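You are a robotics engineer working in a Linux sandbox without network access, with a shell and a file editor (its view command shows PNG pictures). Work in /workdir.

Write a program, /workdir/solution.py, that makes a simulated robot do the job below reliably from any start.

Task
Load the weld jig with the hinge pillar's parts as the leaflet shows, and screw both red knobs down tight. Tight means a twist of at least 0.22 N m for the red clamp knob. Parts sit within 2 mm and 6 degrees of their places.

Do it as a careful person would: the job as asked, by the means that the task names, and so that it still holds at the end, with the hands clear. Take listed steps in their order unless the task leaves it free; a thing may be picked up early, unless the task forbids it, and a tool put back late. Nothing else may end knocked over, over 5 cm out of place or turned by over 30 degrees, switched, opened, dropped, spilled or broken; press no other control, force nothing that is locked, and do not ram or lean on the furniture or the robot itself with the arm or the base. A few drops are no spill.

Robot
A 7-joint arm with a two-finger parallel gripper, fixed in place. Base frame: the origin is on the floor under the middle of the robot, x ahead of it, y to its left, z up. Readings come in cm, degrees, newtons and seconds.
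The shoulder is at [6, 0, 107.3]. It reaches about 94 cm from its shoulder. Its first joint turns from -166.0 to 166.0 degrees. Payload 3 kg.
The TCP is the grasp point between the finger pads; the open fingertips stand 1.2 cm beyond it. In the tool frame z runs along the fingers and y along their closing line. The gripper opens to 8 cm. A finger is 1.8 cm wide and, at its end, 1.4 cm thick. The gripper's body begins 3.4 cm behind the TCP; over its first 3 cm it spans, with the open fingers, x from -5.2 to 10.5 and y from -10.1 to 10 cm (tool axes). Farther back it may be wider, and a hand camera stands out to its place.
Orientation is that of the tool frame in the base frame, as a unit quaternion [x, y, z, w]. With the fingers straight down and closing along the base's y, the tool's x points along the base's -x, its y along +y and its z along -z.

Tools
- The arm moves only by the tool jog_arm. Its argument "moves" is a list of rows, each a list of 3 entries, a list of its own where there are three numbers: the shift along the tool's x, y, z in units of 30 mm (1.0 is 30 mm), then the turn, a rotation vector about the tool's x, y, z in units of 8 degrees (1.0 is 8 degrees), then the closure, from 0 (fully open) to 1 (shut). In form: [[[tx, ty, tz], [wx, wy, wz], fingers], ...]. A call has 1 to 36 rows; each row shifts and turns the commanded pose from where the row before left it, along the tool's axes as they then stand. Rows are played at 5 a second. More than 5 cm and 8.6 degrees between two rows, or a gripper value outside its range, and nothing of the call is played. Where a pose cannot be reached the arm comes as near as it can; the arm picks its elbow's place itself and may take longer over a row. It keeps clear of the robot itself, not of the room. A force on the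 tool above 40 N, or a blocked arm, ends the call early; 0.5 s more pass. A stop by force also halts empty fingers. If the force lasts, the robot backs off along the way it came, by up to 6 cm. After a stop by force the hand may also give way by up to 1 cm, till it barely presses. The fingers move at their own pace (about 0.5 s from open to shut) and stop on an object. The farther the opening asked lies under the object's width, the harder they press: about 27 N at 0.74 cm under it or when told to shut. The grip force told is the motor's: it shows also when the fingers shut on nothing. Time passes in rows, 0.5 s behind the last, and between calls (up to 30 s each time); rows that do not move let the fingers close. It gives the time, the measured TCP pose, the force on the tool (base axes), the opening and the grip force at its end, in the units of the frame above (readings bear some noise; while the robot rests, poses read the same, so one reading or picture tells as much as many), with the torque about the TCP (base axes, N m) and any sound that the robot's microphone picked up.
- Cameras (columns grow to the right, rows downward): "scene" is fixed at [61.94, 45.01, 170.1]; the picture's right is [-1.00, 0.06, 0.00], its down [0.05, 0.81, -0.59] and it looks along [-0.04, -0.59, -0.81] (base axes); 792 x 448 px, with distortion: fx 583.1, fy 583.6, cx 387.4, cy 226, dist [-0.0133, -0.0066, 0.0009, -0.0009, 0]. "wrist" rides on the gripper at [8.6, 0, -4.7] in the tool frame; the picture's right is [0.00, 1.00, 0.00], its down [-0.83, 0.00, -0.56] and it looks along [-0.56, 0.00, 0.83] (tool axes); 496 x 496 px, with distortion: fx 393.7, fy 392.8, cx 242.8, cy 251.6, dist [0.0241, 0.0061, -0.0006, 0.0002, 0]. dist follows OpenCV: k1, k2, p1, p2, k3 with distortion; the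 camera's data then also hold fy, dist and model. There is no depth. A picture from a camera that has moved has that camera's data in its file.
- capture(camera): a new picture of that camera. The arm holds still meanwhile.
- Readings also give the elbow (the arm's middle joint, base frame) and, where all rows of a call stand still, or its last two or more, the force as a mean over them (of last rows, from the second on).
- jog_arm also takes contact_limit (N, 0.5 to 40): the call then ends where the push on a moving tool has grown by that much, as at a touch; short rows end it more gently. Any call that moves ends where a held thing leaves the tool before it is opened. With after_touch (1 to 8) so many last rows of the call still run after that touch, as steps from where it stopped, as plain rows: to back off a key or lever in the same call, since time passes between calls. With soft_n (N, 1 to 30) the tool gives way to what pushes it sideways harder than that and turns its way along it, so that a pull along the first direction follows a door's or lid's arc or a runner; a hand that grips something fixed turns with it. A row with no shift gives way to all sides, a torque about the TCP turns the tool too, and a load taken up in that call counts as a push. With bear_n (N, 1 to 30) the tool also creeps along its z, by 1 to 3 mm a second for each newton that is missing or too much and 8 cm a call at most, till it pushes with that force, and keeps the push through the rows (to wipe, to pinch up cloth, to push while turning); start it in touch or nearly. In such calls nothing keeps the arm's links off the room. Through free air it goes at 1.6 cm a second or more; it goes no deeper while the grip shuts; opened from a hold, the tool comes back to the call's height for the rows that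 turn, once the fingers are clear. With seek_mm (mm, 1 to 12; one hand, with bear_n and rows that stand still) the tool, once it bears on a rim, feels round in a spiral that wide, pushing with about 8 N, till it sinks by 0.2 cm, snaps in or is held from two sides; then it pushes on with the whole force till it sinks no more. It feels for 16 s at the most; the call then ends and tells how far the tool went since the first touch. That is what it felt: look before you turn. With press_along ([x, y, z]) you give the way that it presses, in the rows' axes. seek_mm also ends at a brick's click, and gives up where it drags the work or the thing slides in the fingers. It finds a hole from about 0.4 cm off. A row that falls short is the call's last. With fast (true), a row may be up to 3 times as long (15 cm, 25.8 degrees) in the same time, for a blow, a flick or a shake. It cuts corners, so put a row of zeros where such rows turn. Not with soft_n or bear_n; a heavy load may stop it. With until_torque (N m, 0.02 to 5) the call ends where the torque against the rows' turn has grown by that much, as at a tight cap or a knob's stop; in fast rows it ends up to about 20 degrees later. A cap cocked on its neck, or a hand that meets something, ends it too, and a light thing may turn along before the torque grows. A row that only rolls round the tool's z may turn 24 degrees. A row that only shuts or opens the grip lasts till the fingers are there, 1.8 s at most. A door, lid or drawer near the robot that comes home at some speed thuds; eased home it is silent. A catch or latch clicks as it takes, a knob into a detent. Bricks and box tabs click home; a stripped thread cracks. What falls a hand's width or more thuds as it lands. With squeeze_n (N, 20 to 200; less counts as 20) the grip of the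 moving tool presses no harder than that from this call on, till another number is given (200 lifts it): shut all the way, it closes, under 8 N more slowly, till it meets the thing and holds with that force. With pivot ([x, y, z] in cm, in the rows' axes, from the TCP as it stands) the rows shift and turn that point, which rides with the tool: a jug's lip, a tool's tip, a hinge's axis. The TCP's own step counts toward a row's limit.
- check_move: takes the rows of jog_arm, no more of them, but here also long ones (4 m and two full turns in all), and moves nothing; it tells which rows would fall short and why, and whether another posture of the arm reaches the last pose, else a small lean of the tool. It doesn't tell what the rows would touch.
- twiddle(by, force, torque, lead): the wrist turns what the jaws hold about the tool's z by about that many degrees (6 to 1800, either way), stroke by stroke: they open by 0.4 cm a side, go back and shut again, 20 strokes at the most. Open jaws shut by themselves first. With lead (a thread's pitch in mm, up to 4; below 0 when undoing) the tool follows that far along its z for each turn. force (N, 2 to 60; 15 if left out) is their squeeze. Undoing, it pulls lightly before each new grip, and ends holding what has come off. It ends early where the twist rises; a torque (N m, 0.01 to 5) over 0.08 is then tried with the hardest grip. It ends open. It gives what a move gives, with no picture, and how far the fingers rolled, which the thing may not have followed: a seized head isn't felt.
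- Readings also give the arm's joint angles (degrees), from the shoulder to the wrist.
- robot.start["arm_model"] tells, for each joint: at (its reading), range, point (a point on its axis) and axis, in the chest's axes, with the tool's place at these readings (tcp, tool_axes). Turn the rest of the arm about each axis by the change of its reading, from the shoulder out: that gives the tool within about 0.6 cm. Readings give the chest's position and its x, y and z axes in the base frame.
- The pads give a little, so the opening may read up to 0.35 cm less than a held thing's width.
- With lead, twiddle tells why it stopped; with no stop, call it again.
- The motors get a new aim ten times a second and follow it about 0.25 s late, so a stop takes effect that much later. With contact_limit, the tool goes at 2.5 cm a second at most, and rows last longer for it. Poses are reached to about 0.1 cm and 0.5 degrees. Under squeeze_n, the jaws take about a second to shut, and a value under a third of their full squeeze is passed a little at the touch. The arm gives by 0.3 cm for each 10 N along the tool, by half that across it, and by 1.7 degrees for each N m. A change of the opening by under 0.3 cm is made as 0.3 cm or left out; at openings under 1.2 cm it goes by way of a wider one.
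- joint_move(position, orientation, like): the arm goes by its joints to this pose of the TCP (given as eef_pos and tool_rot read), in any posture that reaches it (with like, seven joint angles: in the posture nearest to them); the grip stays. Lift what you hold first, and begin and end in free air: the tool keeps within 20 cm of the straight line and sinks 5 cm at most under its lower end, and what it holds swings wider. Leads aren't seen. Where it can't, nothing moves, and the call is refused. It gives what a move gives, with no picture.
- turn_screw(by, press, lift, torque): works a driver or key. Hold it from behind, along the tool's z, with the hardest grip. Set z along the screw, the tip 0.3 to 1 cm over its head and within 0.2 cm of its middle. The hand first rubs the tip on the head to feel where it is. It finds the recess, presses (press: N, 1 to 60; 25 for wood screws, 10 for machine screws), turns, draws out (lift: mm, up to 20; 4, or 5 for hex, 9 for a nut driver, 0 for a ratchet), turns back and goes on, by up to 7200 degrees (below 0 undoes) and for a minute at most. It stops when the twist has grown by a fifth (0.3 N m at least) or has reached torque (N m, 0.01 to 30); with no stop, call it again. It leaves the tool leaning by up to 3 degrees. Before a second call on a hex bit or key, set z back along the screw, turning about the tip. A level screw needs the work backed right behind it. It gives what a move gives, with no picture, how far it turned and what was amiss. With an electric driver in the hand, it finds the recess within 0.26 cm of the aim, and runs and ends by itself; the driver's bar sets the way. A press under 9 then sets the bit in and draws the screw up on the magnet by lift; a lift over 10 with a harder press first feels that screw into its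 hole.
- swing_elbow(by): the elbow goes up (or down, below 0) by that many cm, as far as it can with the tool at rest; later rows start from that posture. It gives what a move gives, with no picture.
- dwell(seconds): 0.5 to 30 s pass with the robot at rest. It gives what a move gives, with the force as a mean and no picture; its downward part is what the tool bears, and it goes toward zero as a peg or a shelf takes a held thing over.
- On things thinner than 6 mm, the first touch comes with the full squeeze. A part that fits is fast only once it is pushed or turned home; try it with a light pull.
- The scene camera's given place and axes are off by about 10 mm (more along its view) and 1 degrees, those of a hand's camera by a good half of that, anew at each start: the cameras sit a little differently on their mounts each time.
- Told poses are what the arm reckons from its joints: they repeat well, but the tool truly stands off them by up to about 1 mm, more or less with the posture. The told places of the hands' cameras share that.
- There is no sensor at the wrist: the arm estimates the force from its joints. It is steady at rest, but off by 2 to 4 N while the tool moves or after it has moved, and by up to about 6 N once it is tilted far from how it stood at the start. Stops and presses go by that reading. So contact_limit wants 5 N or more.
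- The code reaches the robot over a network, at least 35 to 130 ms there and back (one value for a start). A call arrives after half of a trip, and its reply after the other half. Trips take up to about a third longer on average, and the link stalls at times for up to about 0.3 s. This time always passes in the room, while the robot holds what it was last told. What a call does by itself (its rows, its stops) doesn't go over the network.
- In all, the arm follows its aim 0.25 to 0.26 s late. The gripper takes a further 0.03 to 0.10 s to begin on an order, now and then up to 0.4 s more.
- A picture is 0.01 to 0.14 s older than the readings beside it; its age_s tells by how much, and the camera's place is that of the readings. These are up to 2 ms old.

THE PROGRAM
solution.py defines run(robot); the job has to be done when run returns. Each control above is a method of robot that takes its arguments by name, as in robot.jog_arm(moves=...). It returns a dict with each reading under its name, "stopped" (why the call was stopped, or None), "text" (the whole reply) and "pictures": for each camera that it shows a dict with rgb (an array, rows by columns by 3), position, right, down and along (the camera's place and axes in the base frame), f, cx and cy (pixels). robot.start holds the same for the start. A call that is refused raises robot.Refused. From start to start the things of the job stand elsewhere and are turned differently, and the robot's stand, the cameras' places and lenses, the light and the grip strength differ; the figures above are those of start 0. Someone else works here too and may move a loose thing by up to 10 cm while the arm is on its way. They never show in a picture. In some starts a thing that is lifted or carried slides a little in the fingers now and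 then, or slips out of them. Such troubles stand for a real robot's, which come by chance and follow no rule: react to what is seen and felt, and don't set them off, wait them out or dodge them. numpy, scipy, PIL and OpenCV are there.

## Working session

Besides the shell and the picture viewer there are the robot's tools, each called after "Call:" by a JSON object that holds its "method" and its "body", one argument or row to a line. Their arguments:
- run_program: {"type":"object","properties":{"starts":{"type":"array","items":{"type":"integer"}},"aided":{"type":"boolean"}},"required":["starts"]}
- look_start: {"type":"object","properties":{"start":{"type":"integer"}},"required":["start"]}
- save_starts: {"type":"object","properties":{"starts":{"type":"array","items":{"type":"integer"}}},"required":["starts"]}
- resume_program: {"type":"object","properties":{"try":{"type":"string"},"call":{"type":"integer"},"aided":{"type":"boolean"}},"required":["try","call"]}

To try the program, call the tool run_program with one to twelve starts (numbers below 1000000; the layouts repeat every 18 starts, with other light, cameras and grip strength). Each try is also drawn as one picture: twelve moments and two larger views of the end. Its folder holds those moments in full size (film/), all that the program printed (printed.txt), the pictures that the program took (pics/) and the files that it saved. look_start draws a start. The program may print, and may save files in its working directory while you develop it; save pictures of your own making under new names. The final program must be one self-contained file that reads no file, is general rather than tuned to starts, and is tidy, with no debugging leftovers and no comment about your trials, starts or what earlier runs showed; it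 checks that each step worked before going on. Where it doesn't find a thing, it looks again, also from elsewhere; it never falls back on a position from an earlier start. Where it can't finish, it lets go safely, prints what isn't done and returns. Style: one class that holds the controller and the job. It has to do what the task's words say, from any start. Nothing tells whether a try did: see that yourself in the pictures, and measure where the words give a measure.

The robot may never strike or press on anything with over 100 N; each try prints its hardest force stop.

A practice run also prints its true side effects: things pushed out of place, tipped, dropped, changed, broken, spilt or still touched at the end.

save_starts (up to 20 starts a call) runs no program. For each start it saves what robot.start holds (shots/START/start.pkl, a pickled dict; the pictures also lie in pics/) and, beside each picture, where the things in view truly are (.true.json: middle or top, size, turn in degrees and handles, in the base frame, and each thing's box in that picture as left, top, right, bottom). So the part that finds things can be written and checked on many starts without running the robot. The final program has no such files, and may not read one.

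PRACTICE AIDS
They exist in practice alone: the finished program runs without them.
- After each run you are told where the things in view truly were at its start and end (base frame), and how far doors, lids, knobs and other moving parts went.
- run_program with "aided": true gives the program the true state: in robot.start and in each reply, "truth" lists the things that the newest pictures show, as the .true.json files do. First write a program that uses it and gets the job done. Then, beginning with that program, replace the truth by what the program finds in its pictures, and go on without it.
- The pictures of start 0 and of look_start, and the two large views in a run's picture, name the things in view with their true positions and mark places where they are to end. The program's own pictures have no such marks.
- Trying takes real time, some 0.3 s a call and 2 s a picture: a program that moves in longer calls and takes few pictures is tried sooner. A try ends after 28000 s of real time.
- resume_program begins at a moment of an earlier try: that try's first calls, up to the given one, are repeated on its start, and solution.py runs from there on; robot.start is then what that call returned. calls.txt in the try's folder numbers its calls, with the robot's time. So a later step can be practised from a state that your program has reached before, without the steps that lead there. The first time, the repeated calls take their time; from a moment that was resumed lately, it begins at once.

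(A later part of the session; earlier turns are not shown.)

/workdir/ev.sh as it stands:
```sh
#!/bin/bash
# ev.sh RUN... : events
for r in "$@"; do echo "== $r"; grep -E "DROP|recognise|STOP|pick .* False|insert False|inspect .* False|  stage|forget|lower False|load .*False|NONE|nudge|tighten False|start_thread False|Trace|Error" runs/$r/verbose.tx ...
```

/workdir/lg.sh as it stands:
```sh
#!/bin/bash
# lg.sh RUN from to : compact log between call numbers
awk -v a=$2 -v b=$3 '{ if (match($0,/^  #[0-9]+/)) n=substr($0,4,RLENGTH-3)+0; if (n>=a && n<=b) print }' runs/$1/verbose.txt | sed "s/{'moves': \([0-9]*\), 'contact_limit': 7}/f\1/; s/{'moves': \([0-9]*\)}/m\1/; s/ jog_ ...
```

```bash
cd /workdir && ./ev.sh 018_start24 018_start29
```

```text
== 018_start24
 DROP hinge plate #58 row 1/17 J [17.5 13.4 4.4] holding False
 insert False #58
 forget hinge plate #61 at [67.8 -0.3 78.4]
 rec hinge plate #68 0.42 J [18.3 14.3 1.1] tilt 0 side -178 te [ 0.03 -0.2 0.01] yaw 0.3 tilt 0
 forget nut #142 at [56.8 66.5 73.9]
 pick nut False #142
 rec nut #150 0.57 J [-52.5 -1.8 0.6] tilt 0 side 75 te [ 0.13 -0.12 -0.01] yaw 60.8 tilt 0
 DROP bulkhead #223 row 34/35 J [-1.6 0.1 6.3] holding False
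 insert False #223
 forget bulkhead #226 at [54.5 18.7 80.3]
 rec bulkhead #233 0.77 J [-1.7 0. 3.7] tilt 0 side -120 te [ 0.06 -0.17 0.02] yaw -0.1 tilt 0
 STOP #261 row 6: the held thing left the tool
 forget tube #264 at [44.1 16.6 77. ]
 pick tube False #264
 rec tube #271 0.35 J [ 0.3 -10.4 2.1] tilt 0 side -57 te [ 0.04 -0.12 0.01] yaw 20.1 tilt 0
 STOP #278 row 1: the force on the tool passed its limit at 40 N (the readings are from after the stop)
 DROP tube #282 row 6/11 J [-4.7 -1.7 10.4] holding False
 insert False #282
 forget tube #285 at [52.7 21.9 84.3]
 rec tube #292 0.18 J [-3.4 -4.1 7.3] tilt 0 side -157 te [ 0.09 -0.12 -0.08] yaw -57.0 tilt 0
 rec tube #298 0.25 J [-3.4 -4.1 7.3] tilt 0 side 20 te [ 0.08 -0.12 -0.06] yaw 16.7 tilt 0
 stage tube #317
 STOP #325 row 6: the held thing left the tool
 forget tube #328 at [52.3 47.1 77. ]
 pick tube False #328
 rec tube #335 0.23 J [-29.9 -2.1 2.1] tilt 0 side 94 te [ 0.17 -0.13 0.01] yaw 30.8 tilt 0
 rec tube #341 0.22 J [-29.9 -2.1 2.1] tilt 0 side -152 te [ 0.17 -0.14 0.01] yaw 57.6 tilt 0
 DROP tube #372 row 10/12 J [ 5.8 -0. 9.9] holding False
 insert False #372
 forget tube #375 at [54.4 11.3 83.9]
 rec tube #382 0.08 J [ 7.2 -1.2 3.3] tilt 87 side 2 te [ 0.12 -0.15 -0.06] yaw -49.7 tilt 90
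 rec tube #388 0.10 J [ 7.2 -1.2 3.2] tilt 88 side 5 te [ 0.1 -0.16 0.04] yaw -26.1 tilt 90
 plan tube r 50.3 NONE
 nudge tube (array([ 8.4, -1.6, 5.3, 179. , -18.7, 0. ]), array([0.6, 1.4, 0. ]))
 forget tube #396 at [55.3 10.1 77.1]
 stage tube #396
 rec tube #403 0.11 J [ 7.1 -0.3 3.2] tilt 88 side 7 te [ 0.02 -0.1 0.02] yaw -12.7 tilt 90
 rec tube #409 0.12 J [ 7.1 -0.4 3.2] tilt 88 side -5 te [ 0.03 -0.12 -0.03] yaw 18.7 tilt 90
 plan tube r 51.2 NONE
 nudge tube (array([ 7.9, -1.6, 5.4, -172.2, 52.5, -0. ]), array([1.4, 0.6, 0. ]))
 forget tube #417 at [56.2 10.2 77.2]
 stage tube #417
 rec tube #424 0.11 J [7.1 0.2 3.3] tilt 88 side 9 te [ 0.09 -0.1 0.03] yaw -15.3 tilt 90
 rec tube #430 0.12 J [7.2 0.2 3.2] tilt 88 side -3 te [ 0.06 -0.09 0.08] yaw 40.8 tilt 90
 plan tube r 51.7 NONE
 nudge tube (array([ 8.4, 1. , 5.3, 172.8, 50.5, 0. ]), array([ 1.1, -1.1, 0. ]))
 forget tube #438 at [56.7 10.2 77.1]
 stage tube #438
 rec tube #445 0.12 J [ 7.3 -0.2 3.2] tilt 89 side -4 te [ 0.02 -0.09 0.03] yaw 14.1 tilt 90
 rec tube #451 0.12 J [ 7.3 -0.2 3.2] tilt 90 side -5 te [ 0.02 -0.09 0.03] yaw -0.5 tilt 90
 plan tube r 47.1 NONE
 nudge tube (array([ 8.5, -0.6, 5.3, -179. , 19.1, -0. ]), array([0.6, 1.4, 0. ]))
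 forget tube #459 at [52.1 9.8 77.2]
 stage tube #459
 rec tube #466 0.11 J [7. 1.1 3.2] tilt 90 side 2 te [-0.01 -0.1 0.15] yaw 3.1 tilt 90
 rec tube #472 0.10 J [7.1 1.1 3.2] tilt 90 side 1 te [ 0.01 -0.09 0.08] yaw -15.3 tilt 90
 plan tube r 52.6 NONE
 nudge tube (array([ 8.2, 1.9, 5.1, 179.3, 15.7, 0. ]), array([ 0.6, -1.4, 0. ]))
 forget tube #480 at [57.6 10.2 77.2]
 stage tube #480
 rec tube #487 0.16 J [ 7.4 -0.1 3.2] tilt 90 side -3 te [-0.01 -0.13 0.14] yaw 0.5 tilt 90
 rec tube #493 0.16 J [ 7.4 -0.1 3.2] tilt 89 side -5 te [-0.01 -0.13 0.11] yaw 8.9 tilt 90
 plan tube r 51.3 NONE
 nudge tube (array([ 8.6, -0.1, 5.2, -178.9, 19.6, -0. ]), array([-0. , -1.5, 0. ]))
 forget tube #501 at [56.4 9.7 77.2]
 stage tube #501
 rec tube #508 0.13 J [ 7.4 -1.3 3.2] tilt 87 side -0 te [ 0.02 -0.18 0.01] yaw 88.6 tilt 90
 rec tube #514 0.13 J [ 7.4 -1.3 3.2] tilt 88 side 6 te [ 0.03 -0.18 0.01] yaw -19.1 tilt 90
 plan tube r 50.1 NONE
 nudge tube (array([ 8.6, -1.7, 5.3, -171.9, 53.5, -0. ]), array([0.6, 1.4, 0. ]))
 forget tube #522 at [55.2 9.8 77.1]
 stage tube #522
 rec tube #529 0.14 J [ 7.3 -0.1 3.2] tilt 90 side -7 te [-0. -0.11 0.06] yaw 1.9 tilt 90
 rec tube #535 0.15 J [ 7.3 -0.1 3.2] tilt 89 side -7 te [ 0.01 -0.1 0.05] yaw 4.9 tilt 90
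 plan tube r 51.3 NONE
 nudge tube (array([ 8.5, 0.3, 5.3, -178.9, 19.6, -0. ]), array([0.6, 1.4, 0. ]))
 forget tube #543 at [56.4 9.8 77.1]
 stage tube #543
load tube False #543
 DROP closing plate #554 row 27/33 J [ 2.8 -0.8 10.4] holding False
 insert False #554
 forget closing plate #557 at [53.6 14.4 84.4]
 rec closing plate #564 0.57 J [-0.1 0. 6.1] tilt 0 side -110 te [-14.26 -8.5 -4.32] yaw -81.9 tilt 4
 DROP bridge #596 row 7/12 J [ 5.9 2.1 10.3] holding False
 insert False #596
 forget bridge #599 at [56.5 11.2 84.2]
 rec bridge #606 -0.12 J [ 8.3 -1.8 4.5] tilt 79 side 9 te [14.04 -7.52 -3.14] yaw -39.7 tilt 0
 rec bridge #616 0.36 J [15.8 12.2 1.3] tilt 0 side 3 te [ 0.05 -0.09 0.01] yaw -0.5 tilt 0
 DROP bridge #649 row 18/24 J [-5.3 1.1 10.3] holding False
 insert False #649
 forget bridge #652 at [55.5 22.4 84.3]
 rec bridge #659 -0.02 J [-4. 2.6 7.8] tilt 82 side 17 te [ 0.18 -0.22 -1.59] yaw -63.9 tilt 88
 rec bridge #668 -0.02 J [-3.9 2.9 7.4] tilt 84 side 19 te [-0.08 -0.18 -1.18] yaw -55.9 tilt 88
 rec bridge #675 -0.11 J [-3.5 1.8 8.7] tilt 90 side 31 te [ 0.99 0.21 -2.45] yaw -42.6 tilt 88
 rec bridge #682 -0.07 J [-5.3 2.1 7.1] tilt 124 side 16 te [ 0.72 -1.59 -0.87] yaw 39.7 tilt 88
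 rec bridge #713 -0.22 J [ 8.6 -1.4 9.6] tilt 134 side 108 te [ 1.48 2.63 -3.1 ] yaw 9.5 tilt 0
load bridge False #713
== 018_start29
 DROP hinge plate #59 row 1/29 J [43.1 15.8 2.8] holding False
 insert False #59
 forget hinge plate #62 at [82.3 24.1 76.8]
 rec hinge plate #69 0.47 J [45.2 15.7 1.1] tilt 0 side 82 te [0. 0.05 0.03] yaw -0.1 tilt 0
 forget hinge plate #79 at [83.8 22.8 74. ]
 pick hinge plate False #79
 rec hinge plate #86 0.43 J [51.8 17.5 1.1] tilt 0 side 75 te [0.07 0.1 0.03] yaw -0.2 tilt 0
 rec hinge plate #93 0.62 J [51.8 17.5 1.1] tilt 0 side 129 te [0.06 0.11 0.03] yaw -0.3 tilt 0
 forget hinge plate #116 at [70.3 1.5 74. ]
 pick hinge plate False #116
 rec hinge plate #123 0.41 J [50.5 -8.6 1.1] tilt 0 side 174 te [0.03 0.08 0.03] yaw 0.2 tilt 0
 STOP #174 row 5: the held thing left the tool
 insert False #174
 forget nut #177 at [35.4 31.2 76.8]
 rec nut #184 0.49 J [ 7.6 -12.2 0.6] tilt 0 side 44 te [-0. 0.05 0.01] yaw 59.0 tilt 0
 DROP nut #215 row 20/25 J [-12.6 -1.4 6.5] holding False
 insert False #215
 forget nut #218 at [30.7 51.3 80.5]
 rec nut #225 0.57 J [-20.4 -1.2 0.6] tilt 0 side -58 te [ 0.07 -0.02 0.01] yaw -28.2 tilt 0
 rec nut #231 0.61 J [-20.4 -1.2 0.6] tilt 0 side -93 te [ 0.03 -0.01 0.01] yaw 16.7 tilt 0
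 DROP bulkhead #302 row 33/36 J [ 1.6 -0.1 7.6] holding False
 insert False #302
 forget bulkhead #305 at [41.7 42.3 81.6]
 rec bulkhead #312 0.30 J [3.7 0.1 3.5] tilt 1 side 35 te [0.1 0.04 0.25] yaw -0.6 tilt 90
 stage bulkhead #332
 forget bulkhead #335 at [18.7 66.1 74. ]
 pick bulkhead False #335
 rec bulkhead #342 0.36 J [-31.7 0.4 1.3] tilt 90 side -0 te [ 0.05 0. -0.02] yaw 6.9 tilt 90
 forget bulkhead #361 at [ 1.7 66.7 74.8]
 stage bulkhead #361
 rec bulkhead #368 0.51 J [-44.1 -11.2 1.3] tilt 0 side 14 te [ 0.04 -0.01 0.03] yaw -0.3 tilt 0
 DROP tube #400 row 2/15 J [16.8 -1.4 6.6] holding False
 insert False #400
 forget tube #403 at [51.5 30.6 80.6]
 rec tube #410 0.36 J [18.5 -1.7 2.1] tilt 0 side 152 te [0.06 0.11 0.03] yaw 9.5 tilt 0
 STOP #440 row 1: the held thing left the tool
 DROP tube #441 row 1/12 J [-5.2 14.3 3. ] holding False
 insert False #441
 forget tube #444 at [47. 57.2 77. ]
 rec tube #451 0.23 J [-2.8 14.8 0.9] tilt 90 side 0 te [0.05 0.11 0.03] yaw -87.2 tilt 90
 rec tube #457 0.21 J [-2.9 14.8 0.9] tilt 90 side -0 te [0.09 0.08 0.03] yaw -88.3 tilt 90
 forget tube #477 at [21.6 67.4 74.2]
 stage tube #477
 rec tube #486 0.35 J [-30.2 3.7 2.1] tilt 0 side 70 te [ 0.08 -0.01 0.03] yaw -67.0 tilt 180
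 DROP closing plate #517 row 14/23 J [ 7.7 -0.2 10.3] holding False
 insert False #517
 forget closing plate #520 at [45.9 37.8 84.2]
 rec closing plate #527 0.60 J [0.1 0. 6.2] tilt 0 side 83 te [ 5.8 -17.07 -2.14] yaw -41.9 tilt 21
 rec closing plate #533 0.63 J [0. 0. 6.2] tilt 0 side 80 te [ 5.85 -17.16 -2.14] yaw -41.9 tilt 21
 DROP bridge #585 row 6/13 J [-3.6 4.3 10.3] holding False
 insert False #585
 forget bridge #588 at [41.1 49. 84.3]
 rec bridge #595 -0.18 J [3.3 2.2 7.2] tilt 71 side 30 te [ 0.2 -3.37 -0.66] yaw 61.2 tilt 0
 rec bridge #605 0.38 J [-7.1 13.1 1.1] tilt 90 side 0 te [ 0.11 -0. 0.03] yaw -17.7 tilt 90
 forget bridge #613 at [46. 58.2 75.1]
 pick bridge False #613
 stage bridge #613
 rec bridge #620 0.39 J [-7.1 13.1 1.1] tilt 90 side -180 te [0.09 0.01 0.03] yaw 73.7 tilt 90
 forget bridge #628 at [46. 58.2 75.1]
 pick bridge False #628
 stage bridge #628
 rec bridge #635 0.39 J [-7.1 13.1 1.1] tilt 90 side 0 te [0.09 0. 0.03] yaw 63.5 tilt 90
 forget bridge #643 at [46. 58.3 75.1]
 pick bridge False #643
 stage bridge #643
 rec bridge #650 0.38 J [-7.1 13.1 1.1] tilt 90 side 0 te [0.09 0. 0.03] yaw 66.3 tilt 90
 forget bridge #658 at [46. 58.2 75.1]
 pick bridge False #658
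 stage bridge #658
 rec bridge #665 0.38 J [-7.1 13.1 1.1] tilt 90 side 0 te [ 0.09 -0.01 0.03] yaw 68.1 tilt 90
 forget bridge #673 at [46. 58.2 75.1]
 pick bridge False #673
 stage bridge #673
 rec bridge #680 0.38 J [-7.1 13.1 1.1] tilt 90 side 0 te [ 0.1 -0.01 0.03] yaw 77.3 tilt 90
 forget bridge #699 at [19. 70. 79.1]
 stage bridge #699
 rec bridge #707 0.40 J [-34. 2.2 5. ] tilt 90 side 90 te [0.03 0. 0.03] yaw -0.1 tilt 90
 forget bridge #726 at [ 2.7 67.2 75.3]
 stage bridge #726
 rec bridge #734 0.39 J [-44.3 -10. 1.3] tilt 0 side -10 te [0.09 0.03 0.03] yaw -0.2 tilt 0
 STOP #792 row 19: the force on the tool passed its limit at 46 N (the readings are from after the stop)
```

```bash
cd /workdir && cat t_see.py rv.py && python t_see.py 130 1.5 018_start24:564 018_start29:527 && ./lg.sh 018_start24 548 570
```

```text
from rv import *
# t_see.py half scale RUN:call ... : the three pictures of a recognise call, cropped round the true part, plain | overlaid
h=int(sys.argv[1]);sc=float(sys.argv[2]);ims=[]
for arg in sys.argv[3:]:
    run,_,n=arg.partition(':');L={l['n']:l for l in load(run)};l=L[int(n)];r=l['rec'];j=job(l)
    T=[t for k in r['ns'] for t in truths(L[k],l['bench']) if t.kind==r['kind']]
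    c=np.array(min(T,key=lambda t:norm(np.array(t.raw['centre'])-r['centre'])).raw['centre']) if T else r['centre']
    for over in (0,1):
      for k in r['ns']:
        v=view(j,L[k]);im=draw(j,v,[SimpleNamespace(kind=r['kind'],pose=r['pose'])] if over and r['pose'] is not None else [],sc,.6)
        q=np.clip(j.project(v,c[None])[0],h,496-h);a=((q-h)*sc).astype(int);w=int(2*h*sc)
        im=im[a[1]:a[1]+w,a[0]:a[0]+w].copy();cv2.putText(im,f'{run[9:]} #{k}',(3,14),0,.5,(0,255,255),1);ims.append(im)
mont(ims,6,'tmp/a.png')
"""offline replay helpers"""
import pickle,cv2,numpy as np,glob,sys,json,importlib
import core
from core import *
from mont import mont
np.set_printoptions(precision=3, suppress=True, linewidth=200)
def six(T): return np.r_[T[:3, 3], turn_of(T)]
class R: pass
def load(run):
    d=glob.glob(f'/workdir/runs/{run}')[0] if '_' in run else glob.glob(f'/workdir/runs/{run}*')[0]
    L=pickle.load(open(d+'/log.pkl','rb'))
    fs=sorted(glob.glob(d+'/pics/*_wrist.png'),key=lambda f:int(f.split('/')[-1].split('_')[0]))
    fs=fs[-len(L):] if len(fs)>=len(L) else fs
    for l,f in zip(L,fs): l['file']=f
    return L
def job(l):
    r=R();r.start=pickle.load(open('/workdir/shots/13/start.pkl','rb'))
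    j=JigLoader(r);j.camera=l['camera'];j.mount=l['mount'].copy();j.bench=l['bench'];j.state=l['state'];j.bias=l.get('bias',j.bias);j.tint=l.get('tint');j.aim=j.tool
    j.things=[SimpleNamespace(kind=t['kind'],pose=t['pose'].copy(),seat=t['seat'] or None,held=t['held'],share=.8,examined=False,staged=False) for t in l['things']]
    j.jig=j.things[0] if j.things else None
    return j
def view(j,l):
    pic=dict(l['pic'],rgb=cv2.imread(l['file'])[...,::-1].copy());j.state=l['state']
    j.robot.capture=lambda camera:{'pictures':{'wrist':pic}}
    v=j.look();v.n=l['n'];return v
def draw(j,v,things,scale=1,gamma=.8,label=None):
    im=np.clip(v.image[...,::-1],0,255);im=(255*(im/255.)**gamma).astype('u1');im=cv2.resize(im,None,fx=scale,fy=scale,interpolation=cv2.INTER_CUBIC)
    for t in things:
        P,_=j.outline(v,t,t.pose)
        for q in (j.project(v,P,t.pose)+.5)*scale-.5: cv2.circle(im,(int(q[0]*16),int(q[1]*16)),12,(255,0,255),-1,cv2.LINE_AA,4)
    cv2.putText(im,label or str(v.n),(3,14),0,.5,(0,255,255),1)
    return im
NAMES={'long pillar channel':'channel','black hinge plate':'hinge plate','brown bulkhead':'bulkhead','crush tube':'tube','yellow clamp bridge':'bridge','round weld nut':'nut','short closing plate':'closing plate','black saddle bracket':'saddle','red clamp knob':'knob'}
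def truths(l,bench):
    t=l['truth'] or []
    if isinstance(t,dict): t=t.get('things') or sum([x if isinstance(x,list) else x.get('things',[]) for x in t.values()],[])
    out=[]
    for x in t:
        if x['name'] in NAMES:
            k=NAMES[x['name']];p=frame(x['centre'],x['yaw']*UP)@frame(-MODELS[k].middle*[1,1,0]);p[2,3]=x['foot_top_z'][0]-74+bench
            out.append(SimpleNamespace(kind=k,pose=p,seat=None,raw=x))
    return out
if __name__=='__main__':
    # rv.py RUN cols scale [call numbers]  (overlay of the believed things)
    L=load(sys.argv[1]);ns=[int(a) for a in sys.argv[4:]];ims=[]
    for i,l in enumerate(L):
        if ns and l['n'] not in ns: continue
        j=job(l);v=view(j,l);ims.append(draw(j,v,j.things,float(sys.argv[3]),label=f"{l['n']} {l['tag'][0]}"))
    mont(ims,int(sys.argv[2]),'/workdir/tmp/a.png')
 #548 f8 [45.65, -11.45, 76.56] F[1.0, -0.3, 1.6] gap 5.4 0.1 ['stops so far: 1, the hardest at 40 N']
 felt True [-0.02 -0. -0.06 -0.14 0.05 0.3 ]
 #549 f4 [45.58, -11.4, 75.75] F[0.7, -0.5, 1.3] gap 5.4 0.1 ['stops so far: 1, the hardest at 40 N']
 felt True [ 0.05 -0.03 -0.04 0.04 0.1 -0.1 ]
 #550 m1 [45.57, -11.39, 75.75] F[1.0, -1.1, 1.5] gap 4.29 36.4 ['stops so far: 1, the hardest at 40 N']
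 #551 {'moves': 6, 'contact_limit': 16} [45.58, -11.34, 78.79] F[0.1, -0.6, -1.8] gap 4.29 35.7 ['stops so far: 1, the hardest at 40 N']
 felt True [ 0.09 0.01 -0.06 0.02 0.06 -0.06]
 #552 look ['measure_hold', 'check_hold']
 closing plate 0.73 moved [ 0.01 -0. -0.05 -0.13 -0.66 0.05] J [ 28.47 -8.84 3.08 0.76 0.4 -148.12] te [ 0.03 -0.08 0.14] yaw 0.1 tilt 0
 check_hold True #552 closing plate
 pick closing plate True #552
 #553 m29 [53.6, 14.19, 86.15] F[-0.6, -0.1, 0.1] gap 5.81 0.1 ['stops so far: 1, the hardest at 40 N']
 #554 m1 [53.63, 14.2, 86.17] F[-0.6, -0.2, 0.1] gap 0.0 27.8 ['stops so far: 1, the hardest at 40 N']
 DROP closing plate #554 row 27/33 J [ 2.8 -0.8 10.4] holding False
 insert False #554
 #555 m1 [53.63, 14.2, 86.17] F[-0.5, 0.0, 0.0] gap 4.88 0.0 ['stops so far: 1, the hardest at 40 N']
 #556 m5 [53.58, 14.17, 89.17] F[0.2, 0.8, -0.5] gap 4.88 0.0 ['stops so far: 1, the hardest at 40 N']
 #557 m2 [53.6, 14.52, 93.13] F[-0.5, 0.4, -1.3] gap 4.88 0.1 ['stops so far: 1, the hardest at 40 N']
 forget closing plate #557 at [53.6 14.4 84.4]
 #558 m1 [53.63, 14.53, 93.13] F[-0.6, 0.4, -1.2] gap 7.99 0.0 ['stops so far: 1, the hardest at 40 N']
 #559 m12 [56.76, 17.58, 103.16] F[0.2, 1.1, 0.1] gap 7.99 0.1 ['stops so far: 1, the hardest at 40 N']
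 travel True #559 
 #560 look ['look_at', 'examine']
 #561 m16 [48.61, 15.51, 103.11] F[0.9, -0.2, 0.7] gap 7.99 0.2 ['stops so far: 1, the hardest at 40 N']
 travel True #561 
 #562 look ['look_at', 'examine']
 #563 m16 [50.16, 10.53, 103.12] F[0.6, 0.5, 0.5] gap 7.99 0.0 ['stops so far: 1, the hardest at 40 N']
 travel True #563 
 #564 look ['look_at', 'examine']
 recognise closing plate #564 0.57 J [-0.1 0. 6.1] tilt 0 side -110 te [-14.26 -8.5 -4.32] yaw -81.9 tilt 4
 load closing plate True #564
 plan saddle r 59.6 cost 1.40 w 4.7 tcp [ 0. -0. 1.65] pick [195. 0. 0.] put [251. 0. -0.] tilt 0->0
 #565 m1 [50.15, 10.52, 103.12] F[0.5, 0.4, 0.6] gap 5.88 0.1 ['stops so far: 1, the hardest at 40 N']
 #566 m18 [53.09, -36.64, 83.59] F[1.2, 0.0, 0.3] gap 5.88 0.1 ['stops so far: 1, the hardest at 40 N']
 travel True #566 
 #567 look ['pick', 'g']
 saddle 0.67 moved [ 0.01 -0.04 0. 0. -0. -0.38] J [ 53.68 -1.36 0. 0. -0. -112.73] te [ 0.03 -0.07 0.01] yaw -0.3 tilt 0
 #568 m2 [53.2, -36.62, 79.63] F[0.8, -0.6, 0.3] gap 5.88 0.0 ['stops so far: 1, the hardest at 40 N']
 #569 f8 [53.05, -36.61, 76.49] F[0.0, -0.5, 1.4] gap 5.88 0.0 ['stops so far: 1, the hardest at 40 N']
 felt True [ 0.06 -0.02 -0.09 0.31 -0.18 -0.14]
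 #570 f4 [53.13, -36.58, 75.63] F[-0.9, -1.2, 0.1] gap 5.88 0.0 ['stops so far: 1, the hardest at 40 N']
 felt True [-0.01 0.03 -0.03 -0.16 -0.2 0.22]
```

View /workdir/tmp/a.png

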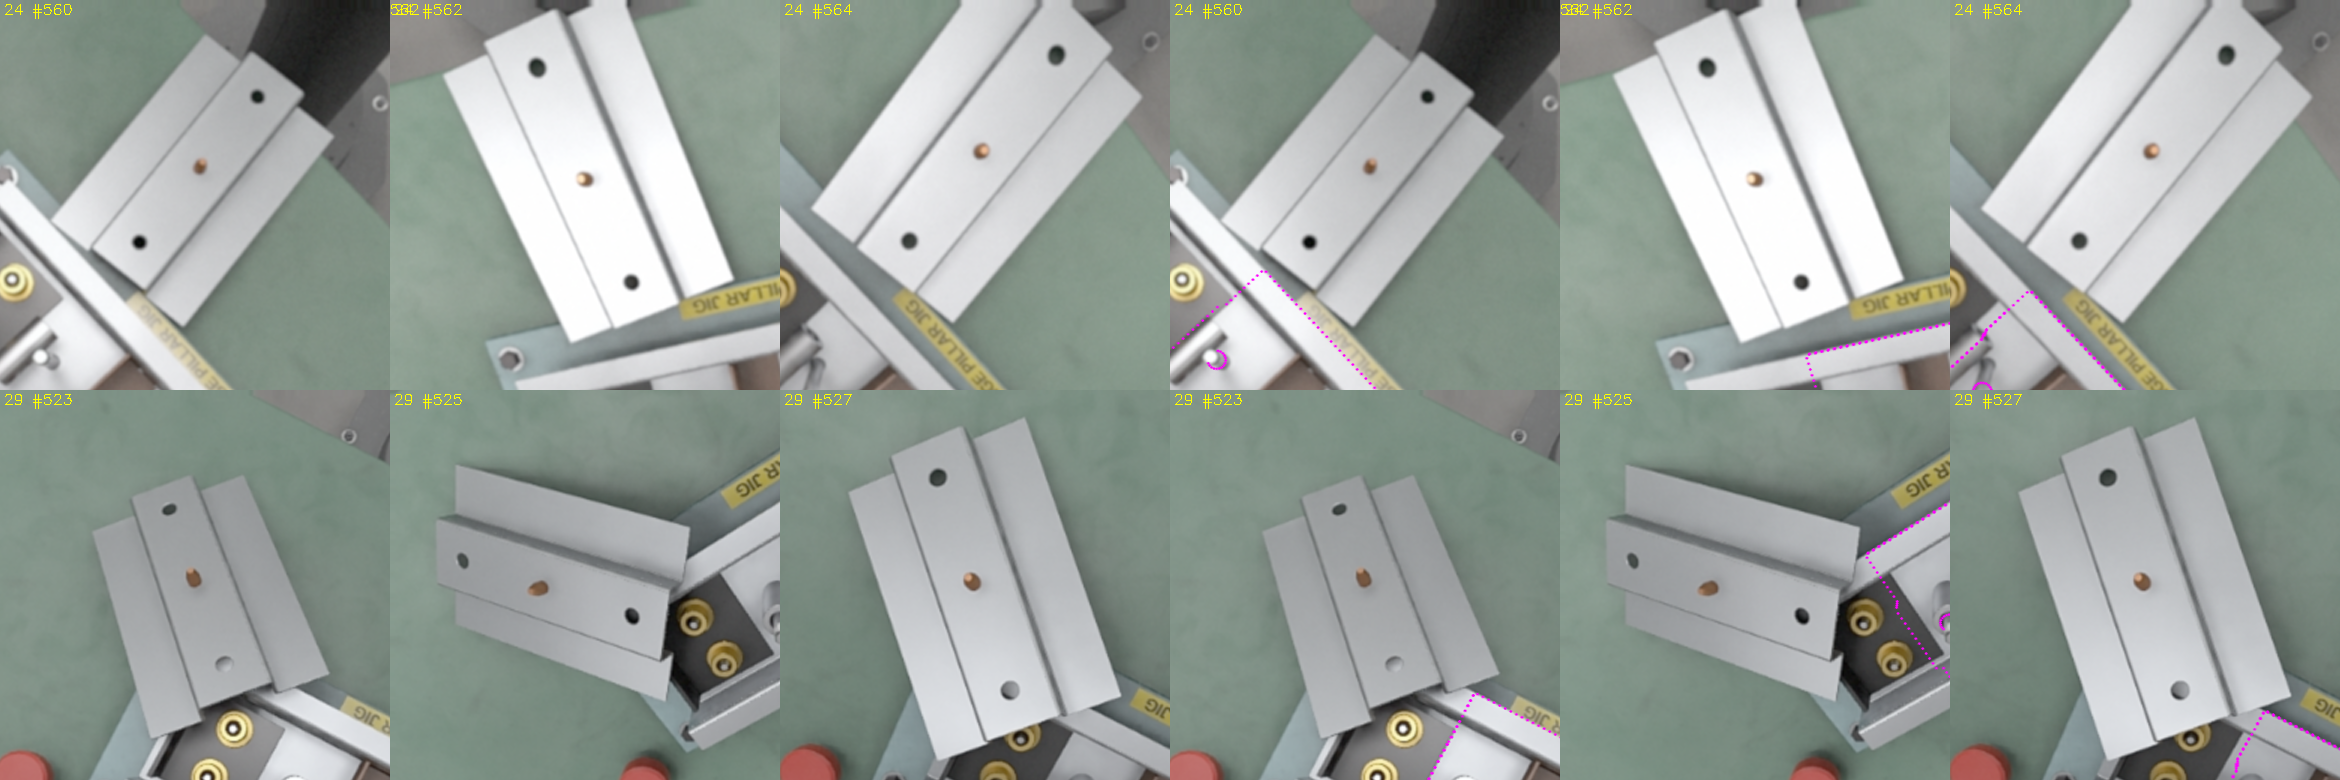

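```bash
cd /workdir && ./ev.sh 018_start19 | cut -c1-130
```

```text
== 018_start19
 DROP channel #39 row 10/22 J [-12.4 -0.2 10.4] holding False
 insert False #39
 forget channel #42 at [35.4 41.6 84.3]
 rec channel #49 0.39 J [-16.6 -0.8 4. ] tilt 21 side 75 te [-0.08 -0.04 0.07] yaw 0.2 tilt 21
 forget hinge plate #72 at [ 72.4 -10.9 73.9]
 pick hinge plate False #72
 rec hinge plate #79 0.32 J [ 50.9 -11.5 1.1] tilt 0 side -67 te [-0.1 -0.04 0.08] yaw -0.2 tilt 0
 forget hinge plate #102 at [74.6 1.3 73.9]
 pick hinge plate False #102
 rec hinge plate #109 0.36 J [44. -1. 1.1] tilt 0 side -81 te [-0.04 0.01 0.08] yaw -0.3 tilt 0
 DROP hinge plate #121 row 47/48 J [-10.5 0.2 6.2] holding False
 insert False #121
 forget hinge plate #124 at [37. 40.5 80.2]
 rec hinge plate #132 0.26 J [-12. -0.4 4.6] tilt 29 side -1 te [-0.14 -0.06 0.22] yaw -0.7 tilt 32
 stage hinge plate #151
 forget hinge plate #155 at [15.6 48.4 73.9]
 pick hinge plate False #155
 rec hinge plate #162 0.33 J [-31.4 -9.5 1.1] tilt 0 side 62 te [-0.12 -0.07 0.08] yaw -0.2 tilt 0
 DROP nut #193 row 19/21 J [10.5 1.5 6.1] holding False
 insert False #193
 forget nut #196 at [52.8 26.6 80.1]
 rec nut #203 0.48 J [12.3 -0.5 3.3] tilt 177 side 24 te [-0.08 0.01 0.04] yaw 53.4 tilt 180
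 plan nut r 52.4 NONE
 nudge nut (array([ 12. , -0.2, 5.2, 7.7, -179.8, 0. ]), array([ 0. , 1.5, -0. ]))
 forget nut #211 at [52.7 23.9 77.9]
 stage nut #211
 rec nut #218 0.47 J [12.3 0.9 3.3] tilt 177 side -130 te [-0.13 -0.02 0.06] yaw 82.4 tilt 180
 plan nut r 53.7 NONE
 nudge nut (array([ 12. , 1.2, 5.2, 179.8, 8.5, -0. ]), array([-0. , -1.5, 0. ]))
 forget nut #226 at [53.6 24.9 77.9]
 stage nut #226
 rec nut #233 0.49 J [12.3 0.1 3.3] tilt 178 side 28 te [-0.1 0. 0.08] yaw -84.1 tilt 180
 forget nut #253 at [21.6 53.2 75.3]
 stage nut #253
 rec nut #260 0.15 J [-30.2 -1.7 0.9] tilt 106 side -0 te [-0.08 -0.08 0.03] yaw 59.2 tilt 106
 rec nut #266 0.21 J [-30.2 -1.7 0.9] tilt 106 side 0 te [-0.1 -0.08 0.03] yaw 59.4 tilt 106
 forget nut #285 at [33.4 61.2 74.8]
 stage nut #285
 rec nut #292 0.43 J [-27.8 12.4 0.6] tilt 0 side -92 te [-0.1 -0.02 0.05] yaw -43.1 tilt 0
 DROP nut #343 row 6/15 J [ 5.1 -7.9 6.6] holding False
 insert False #343
 forget nut #346 at [42.3 23.7 80.5]
 rec nut #353 0.45 J [ 3.3 -10. 0.6] tilt 0 side -81 te [-0.07 -0.02 0.05] yaw 55.4 tilt 0
 DROP nut #384 row 8/13 J [-11.3 -3.4 6.6] holding False
 insert False #384
 forget nut #387 at [33.9 38.5 80.6]
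 rec nut #394 0.54 J [-12.3 -10.4 0.6] tilt 180 side 97 te [-0.14 -0.01 0.05] yaw -77.1 tilt 180
 rec nut #400 0.48 J [-12.3 -10.4 0.6] tilt 180 side -83 te [-0.13 -0.01 0.05] yaw -36.5 tilt 180
 forget nut #419 at [18.9 50.4 75.3]
 stage nut #419
 rec nut #426 -0.04 J [-30.4 -6. 1.1] tilt 71 side 2 te [ 0.18 -0. -0.09] yaw 81.2 tilt 106
 rec nut #460 -0.11 J [-2.2 -5. 3.2] tilt 74 side 0 te [-1.42 10.56 0.22] yaw -55.0 tilt 0
 rec nut #467 -0.10 J [-12.4 2.4 3.3] tilt 117 side -1 te [ 0.58 -1.94 0.12] yaw -69.6 tilt 0
 rec nut #474 -0.06 J [11. 2.5 3.3] tilt 115 side -0 te [-0.92 -0.45 0.11] yaw 53.0 tilt 0
load nut False #474
 forget bulkhead #477 at [ 1.6 63.4 73.9]
 pick bulkhead False #477
 rec bulkhead #484 0.35 J [-51.9 -8.8 1.3] tilt 0 side 6 te [-0.05 -0.07 0.08] yaw -0.2 tilt 0
 DROP bulkhead #495 row 21/41 J [-13.5 -12.3 2.9] holding False
 insert False #495
 forget bulkhead #498 at [26.1 33.7 76.9]
 rec bulkhead #505 0.34 J [-18.3 -12.2 1.3] tilt 0 side 156 te [-0.05 -0.04 0.08] yaw 0.3 tilt 0
 forget bulkhead #528 at [13.8 64.1 73.9]
 pick bulkhead False #528
 rec bulkhead #535 0.37 J [-43.4 0.4 1.3] tilt 0 side 5 te [-0.04 -0.09 0.08] yaw 0.2 tilt 0
 forget tube #579 at [36.4 19.6 73.9]
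 pick tube False #579
 rec tube #586 0.32 J [ 3.8 -15.1 2.1] tilt 0 side 130 te [-0.05 -0.06 0.08] yaw -27.9 tilt 0
 DROP tube #597 row 8/16 J [-2.7 -4.8 7.5] holding False
 insert False #597
 forget tube #600 at [39. 31.4 81.4]
 rec tube #607 0.31 J [-0.8 -8.8 2.1] tilt 9 side 35 te [-0.42 -0.11 0.1 ] yaw -4.3 tilt 0
 stage tube #626
 forget tube #629 at [23.1 54.1 73.9]
 pick tube False #629
 rec tube #636 0.21 J [-29.8 -0.3 2.1] tilt 0 side -174 te [-0.09 -0.01 0.08] yaw 36.0 tilt 0
 rec tube #642 0.27 J [-29.8 -0.3 2.1] tilt 0 side -11 te [-0.1 -0.02 0.08] yaw 36.6 tilt 0
 DROP closing plate #673 row 17/21 J [ 0.8 -0.1 10.3] holding False
 insert False #673
 forget closing plate #676 at [44.8 32.3 84.2]
 rec closing plate #683 0.17 J [3. 0.1 8. ] tilt 15 side -158 te [-0.15 -0. 0.1 ] yaw 0.3 tilt 15
 rec closing plate #689 0.19 J [3. 0.2 8. ] tilt 15 side -157 te [-0.14 -0.01 0.12] yaw 0.2 tilt 15
 stage closing plate #709
 DROP saddle #740 row 34/41 J [-0. -4.1 9.1] holding False
 insert False #740
 forget saddle #743 at [41.4 30.1 83. ]
 rec saddle #750 -0.09 J [-3.6 -2.8 8.3] tilt 124 side 157 te [-8.28 -1.93 -7.46] yaw 78.4 tilt 180
 rec saddle #760 0.26 J [-8.1 -9.9 0.8] tilt 180 side 164 te [-0.11 -0.01 0.08] yaw 0.0 tilt 180
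 forget saddle #779 at [23. 56.9 75.5]
 stage saddle #779
 rec saddle #788 0.29 J [-32. 2. 0.8] tilt 180 side -82 
 forget saddle #807 at [ 6.9 56.9 77.9]
 stage saddle #807
 rec saddle #816 0.28 J [-43.2 -9.4 0.8] tilt 0 side 107 te [-0.14 -0.03 0.08] yaw -0.3 tilt 0
 start_thread False #894 knob
 start_thread False #901 knob
 DROP knob #933 row 23/35 J [-5.2 11.5 7.8] holding False
 insert False #933
 forget knob #936 at [48.7 44.8 81.8]
 rec knob #945 0.40 J [-0.6 10.5 1.3] tilt 53 side 13 te [-0.16 -0.03 0.17] yaw 51.0 tilt 53
 forget knob #964 at [27. 58.6 74.2]
 stage knob #964
 rec knob #973 0.37 J [-30.4 6. 1.2] tilt 0 side 78 te [-0.1 -0.03 0.08] yaw -46.4 tilt 0
 start_thread False #989 knob
 start_thread False #996 knob
```

```bash
cd /workdir && ./ev.sh 018_start20 | cut -c1-130 | grep -v "^ forget\|insert False"
```

```text
== 018_start20
 DROP hinge plate #59 row 20/26 J [13.9 -0.7 6.7] holding False
 rec hinge plate #69 0.32 J [19.8 0.4 1.7] tilt 16 side 1 te [-0. -0.07 0.09] yaw 0.3 tilt 15
 stage hinge plate #89
 DROP nut #141 row 7/12 J [-11.1 -0.2 7.2] holding False
 rec nut #151 -0.06 J [-11.9 -3. 4.7] tilt 74 side 1 te [ 0.17 -0.01 -1.05] yaw -88.0 tilt 90
 rec nut #160 -0.16 J [ 1.2 -5.7 1.3] tilt 106 side -0 te [-8.56 -1.15 -0.57] yaw 31.0 tilt 0
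 rec nut #180 0.00 
 rec nut #183 0.00 
 rec nut #203 -0.21 J [ 7.7 -4.9 5.4] tilt 91 side 0 te [-13.71 2.91 -4.68] yaw 27.9 tilt 0
 DROP nut #234 row 19/19 J [-10.6 -1.6 6.1] holding False
 rec nut #244 0.33 J [-10.2 -1.6 4.2] tilt 45 side 34 te [ 0.05 -0.03 0.14] yaw -75.9 tilt 45
 plan nut r 60.0 NONE
 nudge nut (array([ -10.2, -1.6, 6.3, -179.9, -5.9, -0. ]), array([-0.6, 1.4, 0. ]))
 stage nut #252
 rec nut #259 0.20 J [-9.3 -0.6 3.8] tilt 104 side 5 te [ 0.13 -0. -0.05] yaw -86.4 tilt 106
 rec nut #265 0.11 J [-9.2 -0.6 3.7] tilt 105 side -4 te [ 0.1 0.05 -0.02] yaw -53.7 tilt 106
 stage nut #284
 rec nut #291 0.16 J [-29.9 -6. 0.9] tilt 106 side -0 te [0.06 0.03 0.08] yaw -72.0 tilt 106
 rec nut #297 0.16 J [-29.9 -6. 0.9] tilt 106 side -0 te [0.04 0.04 0.08] yaw -71.7 tilt 106
 stage nut #316
 rec nut #324 0.35 J [-24.5 -0.5 0.6] tilt 0 side 131 te [ 0.03 -0. 0.1 ] yaw -85.9 tilt 0
 rec nut #388 0.00 
 rec nut #403 -0.10 J [ 4.3 -5.4 2.3] tilt 100 side -2 te [9.42 0.44 1.15] yaw -49.3 tilt 0
 rec nut #410 -0.03 J [-12.2 -2.9 3.8] tilt 86 side 3 te [-0.07 0.06 -0.19] yaw -55.6 tilt 90
 rec nut #417 -0.15 J [10.3 2.3 5.6] tilt 80 side 0 te [-0.28 -0.76 -2.2 ] yaw -67.0 tilt 0
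load nut False #417
 plan bulkhead r 80.5 NONE
 DROP bulkhead #430 row 6/14 J [-35.1 -6.9 2.8] holding False
 stage bulkhead #433
 rec bulkhead #440 0.38 J [-37.2 -5. 1.3] tilt 0 side 146 te [0.04 0.07 0.12] yaw 0.4 tilt 0
 DROP bulkhead #472 row 2/32 J [-43.2 -11.8 2.8] holding False
 rec bulkhead #483 0.20 J [-45.5 -12.2 1.3] tilt 0 side -149 te [0.01 0. 0.12] yaw -1.7 tilt 0
 rec bulkhead #490 0.26 J [-45.6 -12.2 1.3] tilt 0 side 83 te [ 0.02 -0.01 0.12] yaw 1.3 tilt 0
 pick tube False #513
 rec tube #520 0.29 J [-17.6 -16.2 2.1] tilt 0 side 117 te [0.03 0.04 0.12] yaw -86.9 tilt 0
 DROP tube #531 row 2/16 J [-15.7 -13.5 2.7] holding False
 rec tube #541 0.33 J [-17. -15.5 2.1] tilt 0 side 10 te [0.05 0.03 0.12] yaw 7.7 tilt 0
 STOP #549 row 6: the held thing left the tool
 pick tube False #552
 rec tube #559 0.32 J [-17.1 -15.6 2.1] tilt 0 side 115 te [0.07 0.05 0.12] yaw 68.9 tilt 0
 DROP tube #590 row 4/13 J [5.9 8.8 6.6] holding False
 rec tube #600 0.19 J [ 5.6 11.3 2.1] tilt 0 side -79 te [ 0.05 -0.01 0.12] yaw -43.6 tilt 0
 rec tube #606 0.21 J [ 5.6 11.3 2.1] tilt 0 side -82 te [ 0.05 -0.04 0.12] yaw 90.0 tilt 0
 DROP closing plate #637 row 10/24 J [16.8 -3.7 10.4] holding False
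 rec closing plate #647 0.38 J [23. -2.1 1.7] tilt 5 side 81 te [ 0.07 -0.04 0.26] yaw -0.2 tilt 5
 rec closing plate #653 0.35 J [23. -2.1 1.7] tilt 5 side 79 te [ 0.06 -0.06 0.22] yaw -0.2 tilt 5
 stage closing plate #673
 DROP bridge #724 row 11/13 J [ 5.8 -0. 8.4] holding False
 rec bridge #734 0.52 J [5.2 1.6 7.8] tilt 90 side -0 te [ 0.07 -0.02 0.09] yaw 36.2 tilt 90
 rec bridge #740 0.46 J [5.2 1.5 7.8] tilt 90 side -0 te [0.07 0. 0.09] yaw 43.7 tilt 90
 stage bridge #759
 rec bridge #766 0.27 J [34.3 -6. 5. ] tilt 90 side 90 te [-0.02 -0.02 0.12] yaw 0.2 tilt 90
 stage bridge #786
 STOP #797 row 8: the held thing left the tool
 rec bridge #807 0.42 J [-27.3 -3.8 1.1] tilt 90 side -0 te [ 0.1 -0.01 0.12] yaw -19.8 tilt 90
 stage bridge #827
 rec bridge #835 0.37 J [34.1 -6.2 1.1] tilt 90 side -0 te [ 0.03 -0.02 0.12] yaw -20.6 tilt 90
 stage bridge #855
 rec bridge #864 0.28 J [-33.6 -7.7 1.1] tilt 90 side 0 te [0.03 0.08 0.12] yaw 13.9 tilt 90
 stage bridge #884
 rec bridge #891 0.35 J [34.3 -7.5 1.1] tilt 90 side -0 te [-0.03 -0.08 0.12] yaw -3.5 tilt 90
 stage bridge #911
 rec bridge #920 0.27 J [-33.3 -6.9 1.1] tilt 90 side -180 te [0.04 0.04 0.12] yaw 47.1 tilt 90
 stage bridge #940
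 rec bridge #947 0.36 J [34. -6.2 1.1] tilt 90 side -0 te [-0.02 -0.04 0.12] yaw -50.6 tilt 90
 stage bridge #967
 rec bridge #976 0.30 J [-33.8 -7.9 1.1] tilt 90 side 180 te [0.03 0.04 0.12] yaw 86.2 tilt 90
 stage bridge #996
 rec bridge #1003 0.37 J [34.1 -6.3 1.1] tilt 90 side 180 te [-0. -0.02 0.12] yaw -36.9 tilt 90
 stage bridge #1023
 rec bridge #1032 0.30 J [-32.8 -6.9 1.1] tilt 90 side -180 te [0.07 0.02 0.12] yaw 54.2 tilt 90
 stage bridge #1052
 rec bridge #1059 0.35 J [34.2 -7.2 1.1] tilt 90 side -0 te [ 0.05 -0.1 0.12] yaw -24.0 tilt 90
 stage bridge #1079
 rec bridge #1088 0.30 J [-33.7 -7.6 1.1] tilt 90 side 0 te [0.01 0.07 0.12] yaw -48.5 tilt 90
 stage bridge #1108
 rec bridge #1115 0.34 J [34.1 -6.7 1.1] tilt 90 side 180 te [-0. -0.04 0.12] yaw -67.4 tilt 90
 stage bridge #1135
 rec bridge #1144 0.32 J [-32.9 -7. 1.1] tilt 90 side 0 te [0.08 0.09 0.12] yaw -16.8 tilt 90
 stage bridge #1164
 rec bridge #1171 0.35 J [34. -6.8 1.1] tilt 90 side 180 te [-0.03 -0.03 0.12] yaw -32.6 tilt 90
 stage bridge #1191
 rec bridge #1200 0.27 J [-33.7 -7.7 1.1] tilt 90 side -180 te [0.04 0.06 0.12] yaw 89.8 tilt 90
 stage bridge #1220
 rec bridge #1227 0.34 J [33.7 -7.4 1.1] tilt 90 side 180 te [ 0.01 -0.03 0.12] yaw -18.0 tilt 90
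 stage bridge #1247
load bridge False #1247
 DROP knob #1259 row 30/37 J [ 5.8 -4.3 10.3] holding False
 rec knob #1270 0.00 
 rec knob #1279 0.40 J [ 5.7 -20.2 1.2] tilt 180 side 12 te [-0.05 0. 0.12] yaw 69.4 tilt 180
 stage knob #1298
 rec knob #1305 0.20 J [29.6 -8.2 1.2] tilt 46 side -13 te [ 0.04 -0.07 0.28] yaw -2.0 tilt 53
 rec knob #1311 0.37 J [29.6 -8.2 1.4] tilt 53 side 15 te [ 0.04 -0.05 0.08] yaw 43.1 tilt 53
 stage knob #1330
 start_thread False #1346 knob
 start_thread False #1353 knob
 start_thread False #1389 knob
```

```bash
cd /workdir && ./lg.sh 018_start19 884 916 170 | sed "s/ \['stops so far.*//"; echo; grep -c "start_thread True" runs/01[5-8]*/verbose.txt | tr '\n' ' '; echo;  grep -c "start_thread False" runs/01[5-8]*/verbose.txt | tr '\n' ' '
```

```text
 #884 f4 [77.63, 19.16, 75.86] F[-1.0, 1.6, 0.6] gap 4.56 0.2 
 felt True [ 0. 0.04 -0.02 -0.16 0.33 -0.06]
 #885 m1 [77.63, 19.17, 75.85] F[-0.8, 1.7, 0.7] gap 3.31 32.9 
 #886 {'moves': 6, 'contact_limit': 16} [77.63, 19.19, 78.84] F[0.5, 1.9, 0.8] gap 3.31 33.0 
 felt True [-0.01 0.05 0.01 -0.1 0.2 -0.03]
 #887 look ['measure_hold', 'check_hold']
 knob 0.63 moved [-0.16 -0. 0.07 -0.07 -0.81 0. ] J [ 33.39 14. 2.94 0.42 0.63 -120.03] te [ 4.28 7.54 -2.86] yaw 21.9 tilt 0
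 check_hold True #887 knob
 pick knob True #887
 #888 m22 [48.32, 28.75, 85.67] F[-0.7, 0.5, 0.8] gap 3.31 32.6 
 travel True #888 knob
 #889 look ['measure_hold', 'check_hold']
 knob 0.57 moved [-0.17 -0.01 0.07 0.02 -0.94 0.01] J [ 5.87 0.11 9.75 0.86 0.62 -105.17] te [33.59 -2.06 -9.67] yaw 7.1 tilt 0
 check_hold True #889 knob
 has_room True #889 knob
 #890 m1 [48.26, 28.74, 85.86] F[0.0, 2.0, 1.4] gap 3.31 32.7 
 #891 f2 [48.21, 28.74, 85.18] F[-0.4, 0.4, 0.8] gap 3.31 33.2 
 felt True [-0.01 0. -0. -0.11 -0.03 -0.18]
 #892 f8 [48.26, 28.74, 84.71] F[-2.8, 0.9, 2.9] gap 3.31 32.5 ROW 6: touch
 felt False [-0.04 -0.02 -0.69 -0.11 -0.03 -0.18]
 #893 m11 [48.24, 28.79, 84.72] F[1.3, 3.7, 3.2] gap 3.31 33.0 
 #894 f8 [48.17, 28.77, 85.38] F[-1.2, 1.8, 0.2] gap 3.31 32.8 
 felt True [ 0.01 -0.08 0.1 0.1 -0.21 0.1 ]
 start_thread False #894 knob
 #895 m1 [48.16, 28.8, 85.83] F[-0.6, 2.0, -0.8] gap 3.31 33.2 
 #896 look ['measure_hold', 'check_hold']
 knob 0.53 moved [-0.14 0.01 0.01 -0.85 -6.55 -0.07] J [ 5.94 -0.05 9.9 10. 2.33 -164.95] te [33.77 -1.97 -9.82] yaw 67.2 tilt 0
 knob 0.59 moved [-0.18 0.01 0.01 -0.69 -7.49 -0.09] J [ 5.98 -0.04 9.9 11.38 2.28 -164.85] te [33.75 -1.96 -9.81] yaw 67.2 tilt 0
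 check_hold True #896 knob
 has_room True #896 knob
 #897 m21 [48.19, 28.8, 85.8] F[-0.5, 1.4, 0.3] gap 3.31 33.0 
 #898 f2 [48.16, 28.78, 85.23] F[-0.5, 2.2, 0.4] gap 3.31 33.1 
 felt True [ 0.12 0.05 -0.01 -0.24 0.03 0.04]
 #899 f8 [48.3, 28.76, 84.74] F[-0.9, 1.6, 0.8] gap 3.31 32.7 ROW 5: touch
 felt False [ 0.09 -0.05 -0.68 -0.24 0.03 0.04]
 #900 m11 [48.29, 28.77, 84.72] F[3.9, 2.0, 0.0] gap 3.31 32.8 
 #901 f8 [48.24, 28.88, 85.52] F[-2.0, 1.5, 0.0] gap 3.31 33.0 
 felt True [ 0.09 0.03 -0.02 0.13 -0.24 -0.25]
 start_thread False #901 knob
 #902 m1 [48.2, 28.87, 85.8] F[-1.5, 1.3, -1.9] gap 3.31 32.6 
 #903 look ['measure_hold', 'check_hold']
 knob 0.49 moved [-0.16 0. 0.01 -0.06 -5.83 0.01] J [ 5.88 0.02 9.84 8.87 1.26 -164.45] te [33.74 -2.06 -9.75] yaw 66.6 tilt 0
 knob 0.60 moved [-0.23 -0.02 0.01 0.68 -7.52 0.18] J [ 5.95 0.01 9.83 11.44 0.51 -164.35] te [33.72 -2.04 -9.74] yaw 66.6 tilt 0
 check_hold True #903 knob
 has_room True #903 knob
 #904 m21 [48.49, 28.83, 86.02] F[-0.3, -0.1, -1.0] gap 3.31 32.7 
 #905 f2 [48.5, 28.82, 85.3] F[-2.5, 0.6, 0.2] gap 3.31 32.7 
 felt True [ 0.01 0. -0.04 0.15 0.19 0.2 ]
 #906 f8 [48.41, 28.83, 84.61] F[-1.7, 2.5, 1.4] gap 3.31 33.3 ROW 6: touch
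 felt False [ 0.2 0.05 -0.47 -0.39 0.04 0.13]
 #907 m11 [48.4, 28.7, 84.6] F[-7.5, 2.0, 6.4] gap 3.31 32.5 
 #908 f8 [48.4, 28.7, 84.6] F[-3.1, 2.3, 0.5] gap 3.31 33.1 ROW 5: touch
 felt False [-0.17 -0.03 0.74 0.07 -0.04 -0.21]
 start_thread True #908 knob
 insert True #908
 #909 m1 [48.62, 28.76, 84.6] F[-0.7, 1.6, 1.4] gap 4.1 0.1 
 #910 m5 [48.6, 28.77, 87.58] F[-1.0, 2.6, -1.3] gap 4.1 0.0 
 #911 m2 [49.08, 28.57, 91.57] F[-2.2, 2.4, -1.3] gap 4.1 0.0 
 #912 m1 [49.07, 28.56, 91.56] F[-2.1, 2.9, -0.7] gap 5.21 0.0 
 #913 swing_elbow {'by': 25} [49.04, 28.53, 91.48] F[-1.1, 1.9, 1.0] gap 5.21 0.0 ['out of reach, approached as far as the arm can: row 1']
 #914 m15 [48.33, 28.79, 88.51] F[-0.7, 1.2, 2.8] gap 5.21 0.0 
 travel True #914 
 #915 f9 [48.28, 28.79, 84.52] F[-0.9, 0.8, 3.0] gap 5.21 0.1 
 felt True [ 0.04 0.02 -0.03 0.03 -0.11 0.15]
 #916 twiddle {'by': 1800, 'lead': 1.25, 'torque': 0.32} [48.31, 28.79, 84.15] F[-2.3, 2.1, 1.2] gap 5.09 0.1 ['fingers rolled: 1040.0', 'strokes: 7']

runs/015_start0/verbose.txt:0 runs/015_start10/verbose.txt:2 runs/015_start14/verbose.txt:0 runs/015_start3/verbose.txt:0 runs/015_start5/verbose.txt:0 runs/015_start7/verbose.txt:2 runs/016_start1/verbose.txt:0 runs/016_start11/verbose.txt:0 runs/016_start12/verbose.txt:0 runs/016_start2/verbose.txt:0 runs/016_start4/verbose.txt:0 runs/016_start6/verbose.txt:0 runs/017_start1/verbose.txt:0 runs/017_start11/verbose.txt:2 runs/017_start12/verbose.txt:0 runs/017_start2/verbose.txt:2 runs/017_start4/verbose.txt:0 runs/017_start6/verbose.txt:1 runs/018_start19/verbose.txt:2 runs/018_start20/verbose.txt:2 runs/018_start22/verbose.txt:2 runs/018_start24/verbose.txt:2 runs/018_start29/verbose.txt:2 runs/018_start30/verbose.txt:2 
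runs/015_start0/verbose.txt:0 runs/015_start10/verbose.txt:1 runs/015_start14/verbose.txt:0 runs/015_start3/verbose.txt:0 runs/015_start5/verbose.txt:0 runs/015_start7/verbose.txt:0 runs/016_start1/verbose.txt:0 runs/016_start11/verbose.txt:0 runs/016_start12/verbose.txt:0 runs/016_start2/verbose.txt:0 runs/016_start4/verbose.txt:0 runs/016_start6/verbose.txt:0 runs/017_start1/verbose.txt:0 runs/017_start11/verbose.txt:0 runs/017_start12/verbose.txt:0 runs/017_start2/verbose.txt:0 runs/017_start4/verbose.txt:0 runs/017_start6/verbose.txt:0 runs/018_start19/verbose.txt:4 runs/018_start20/verbose.txt:3 runs/018_start22/verbose.txt:0 runs/018_start24/verbose.txt:0 runs/018_start29/verbose.txt:0 runs/018_start30/verbose.txt:0 
```

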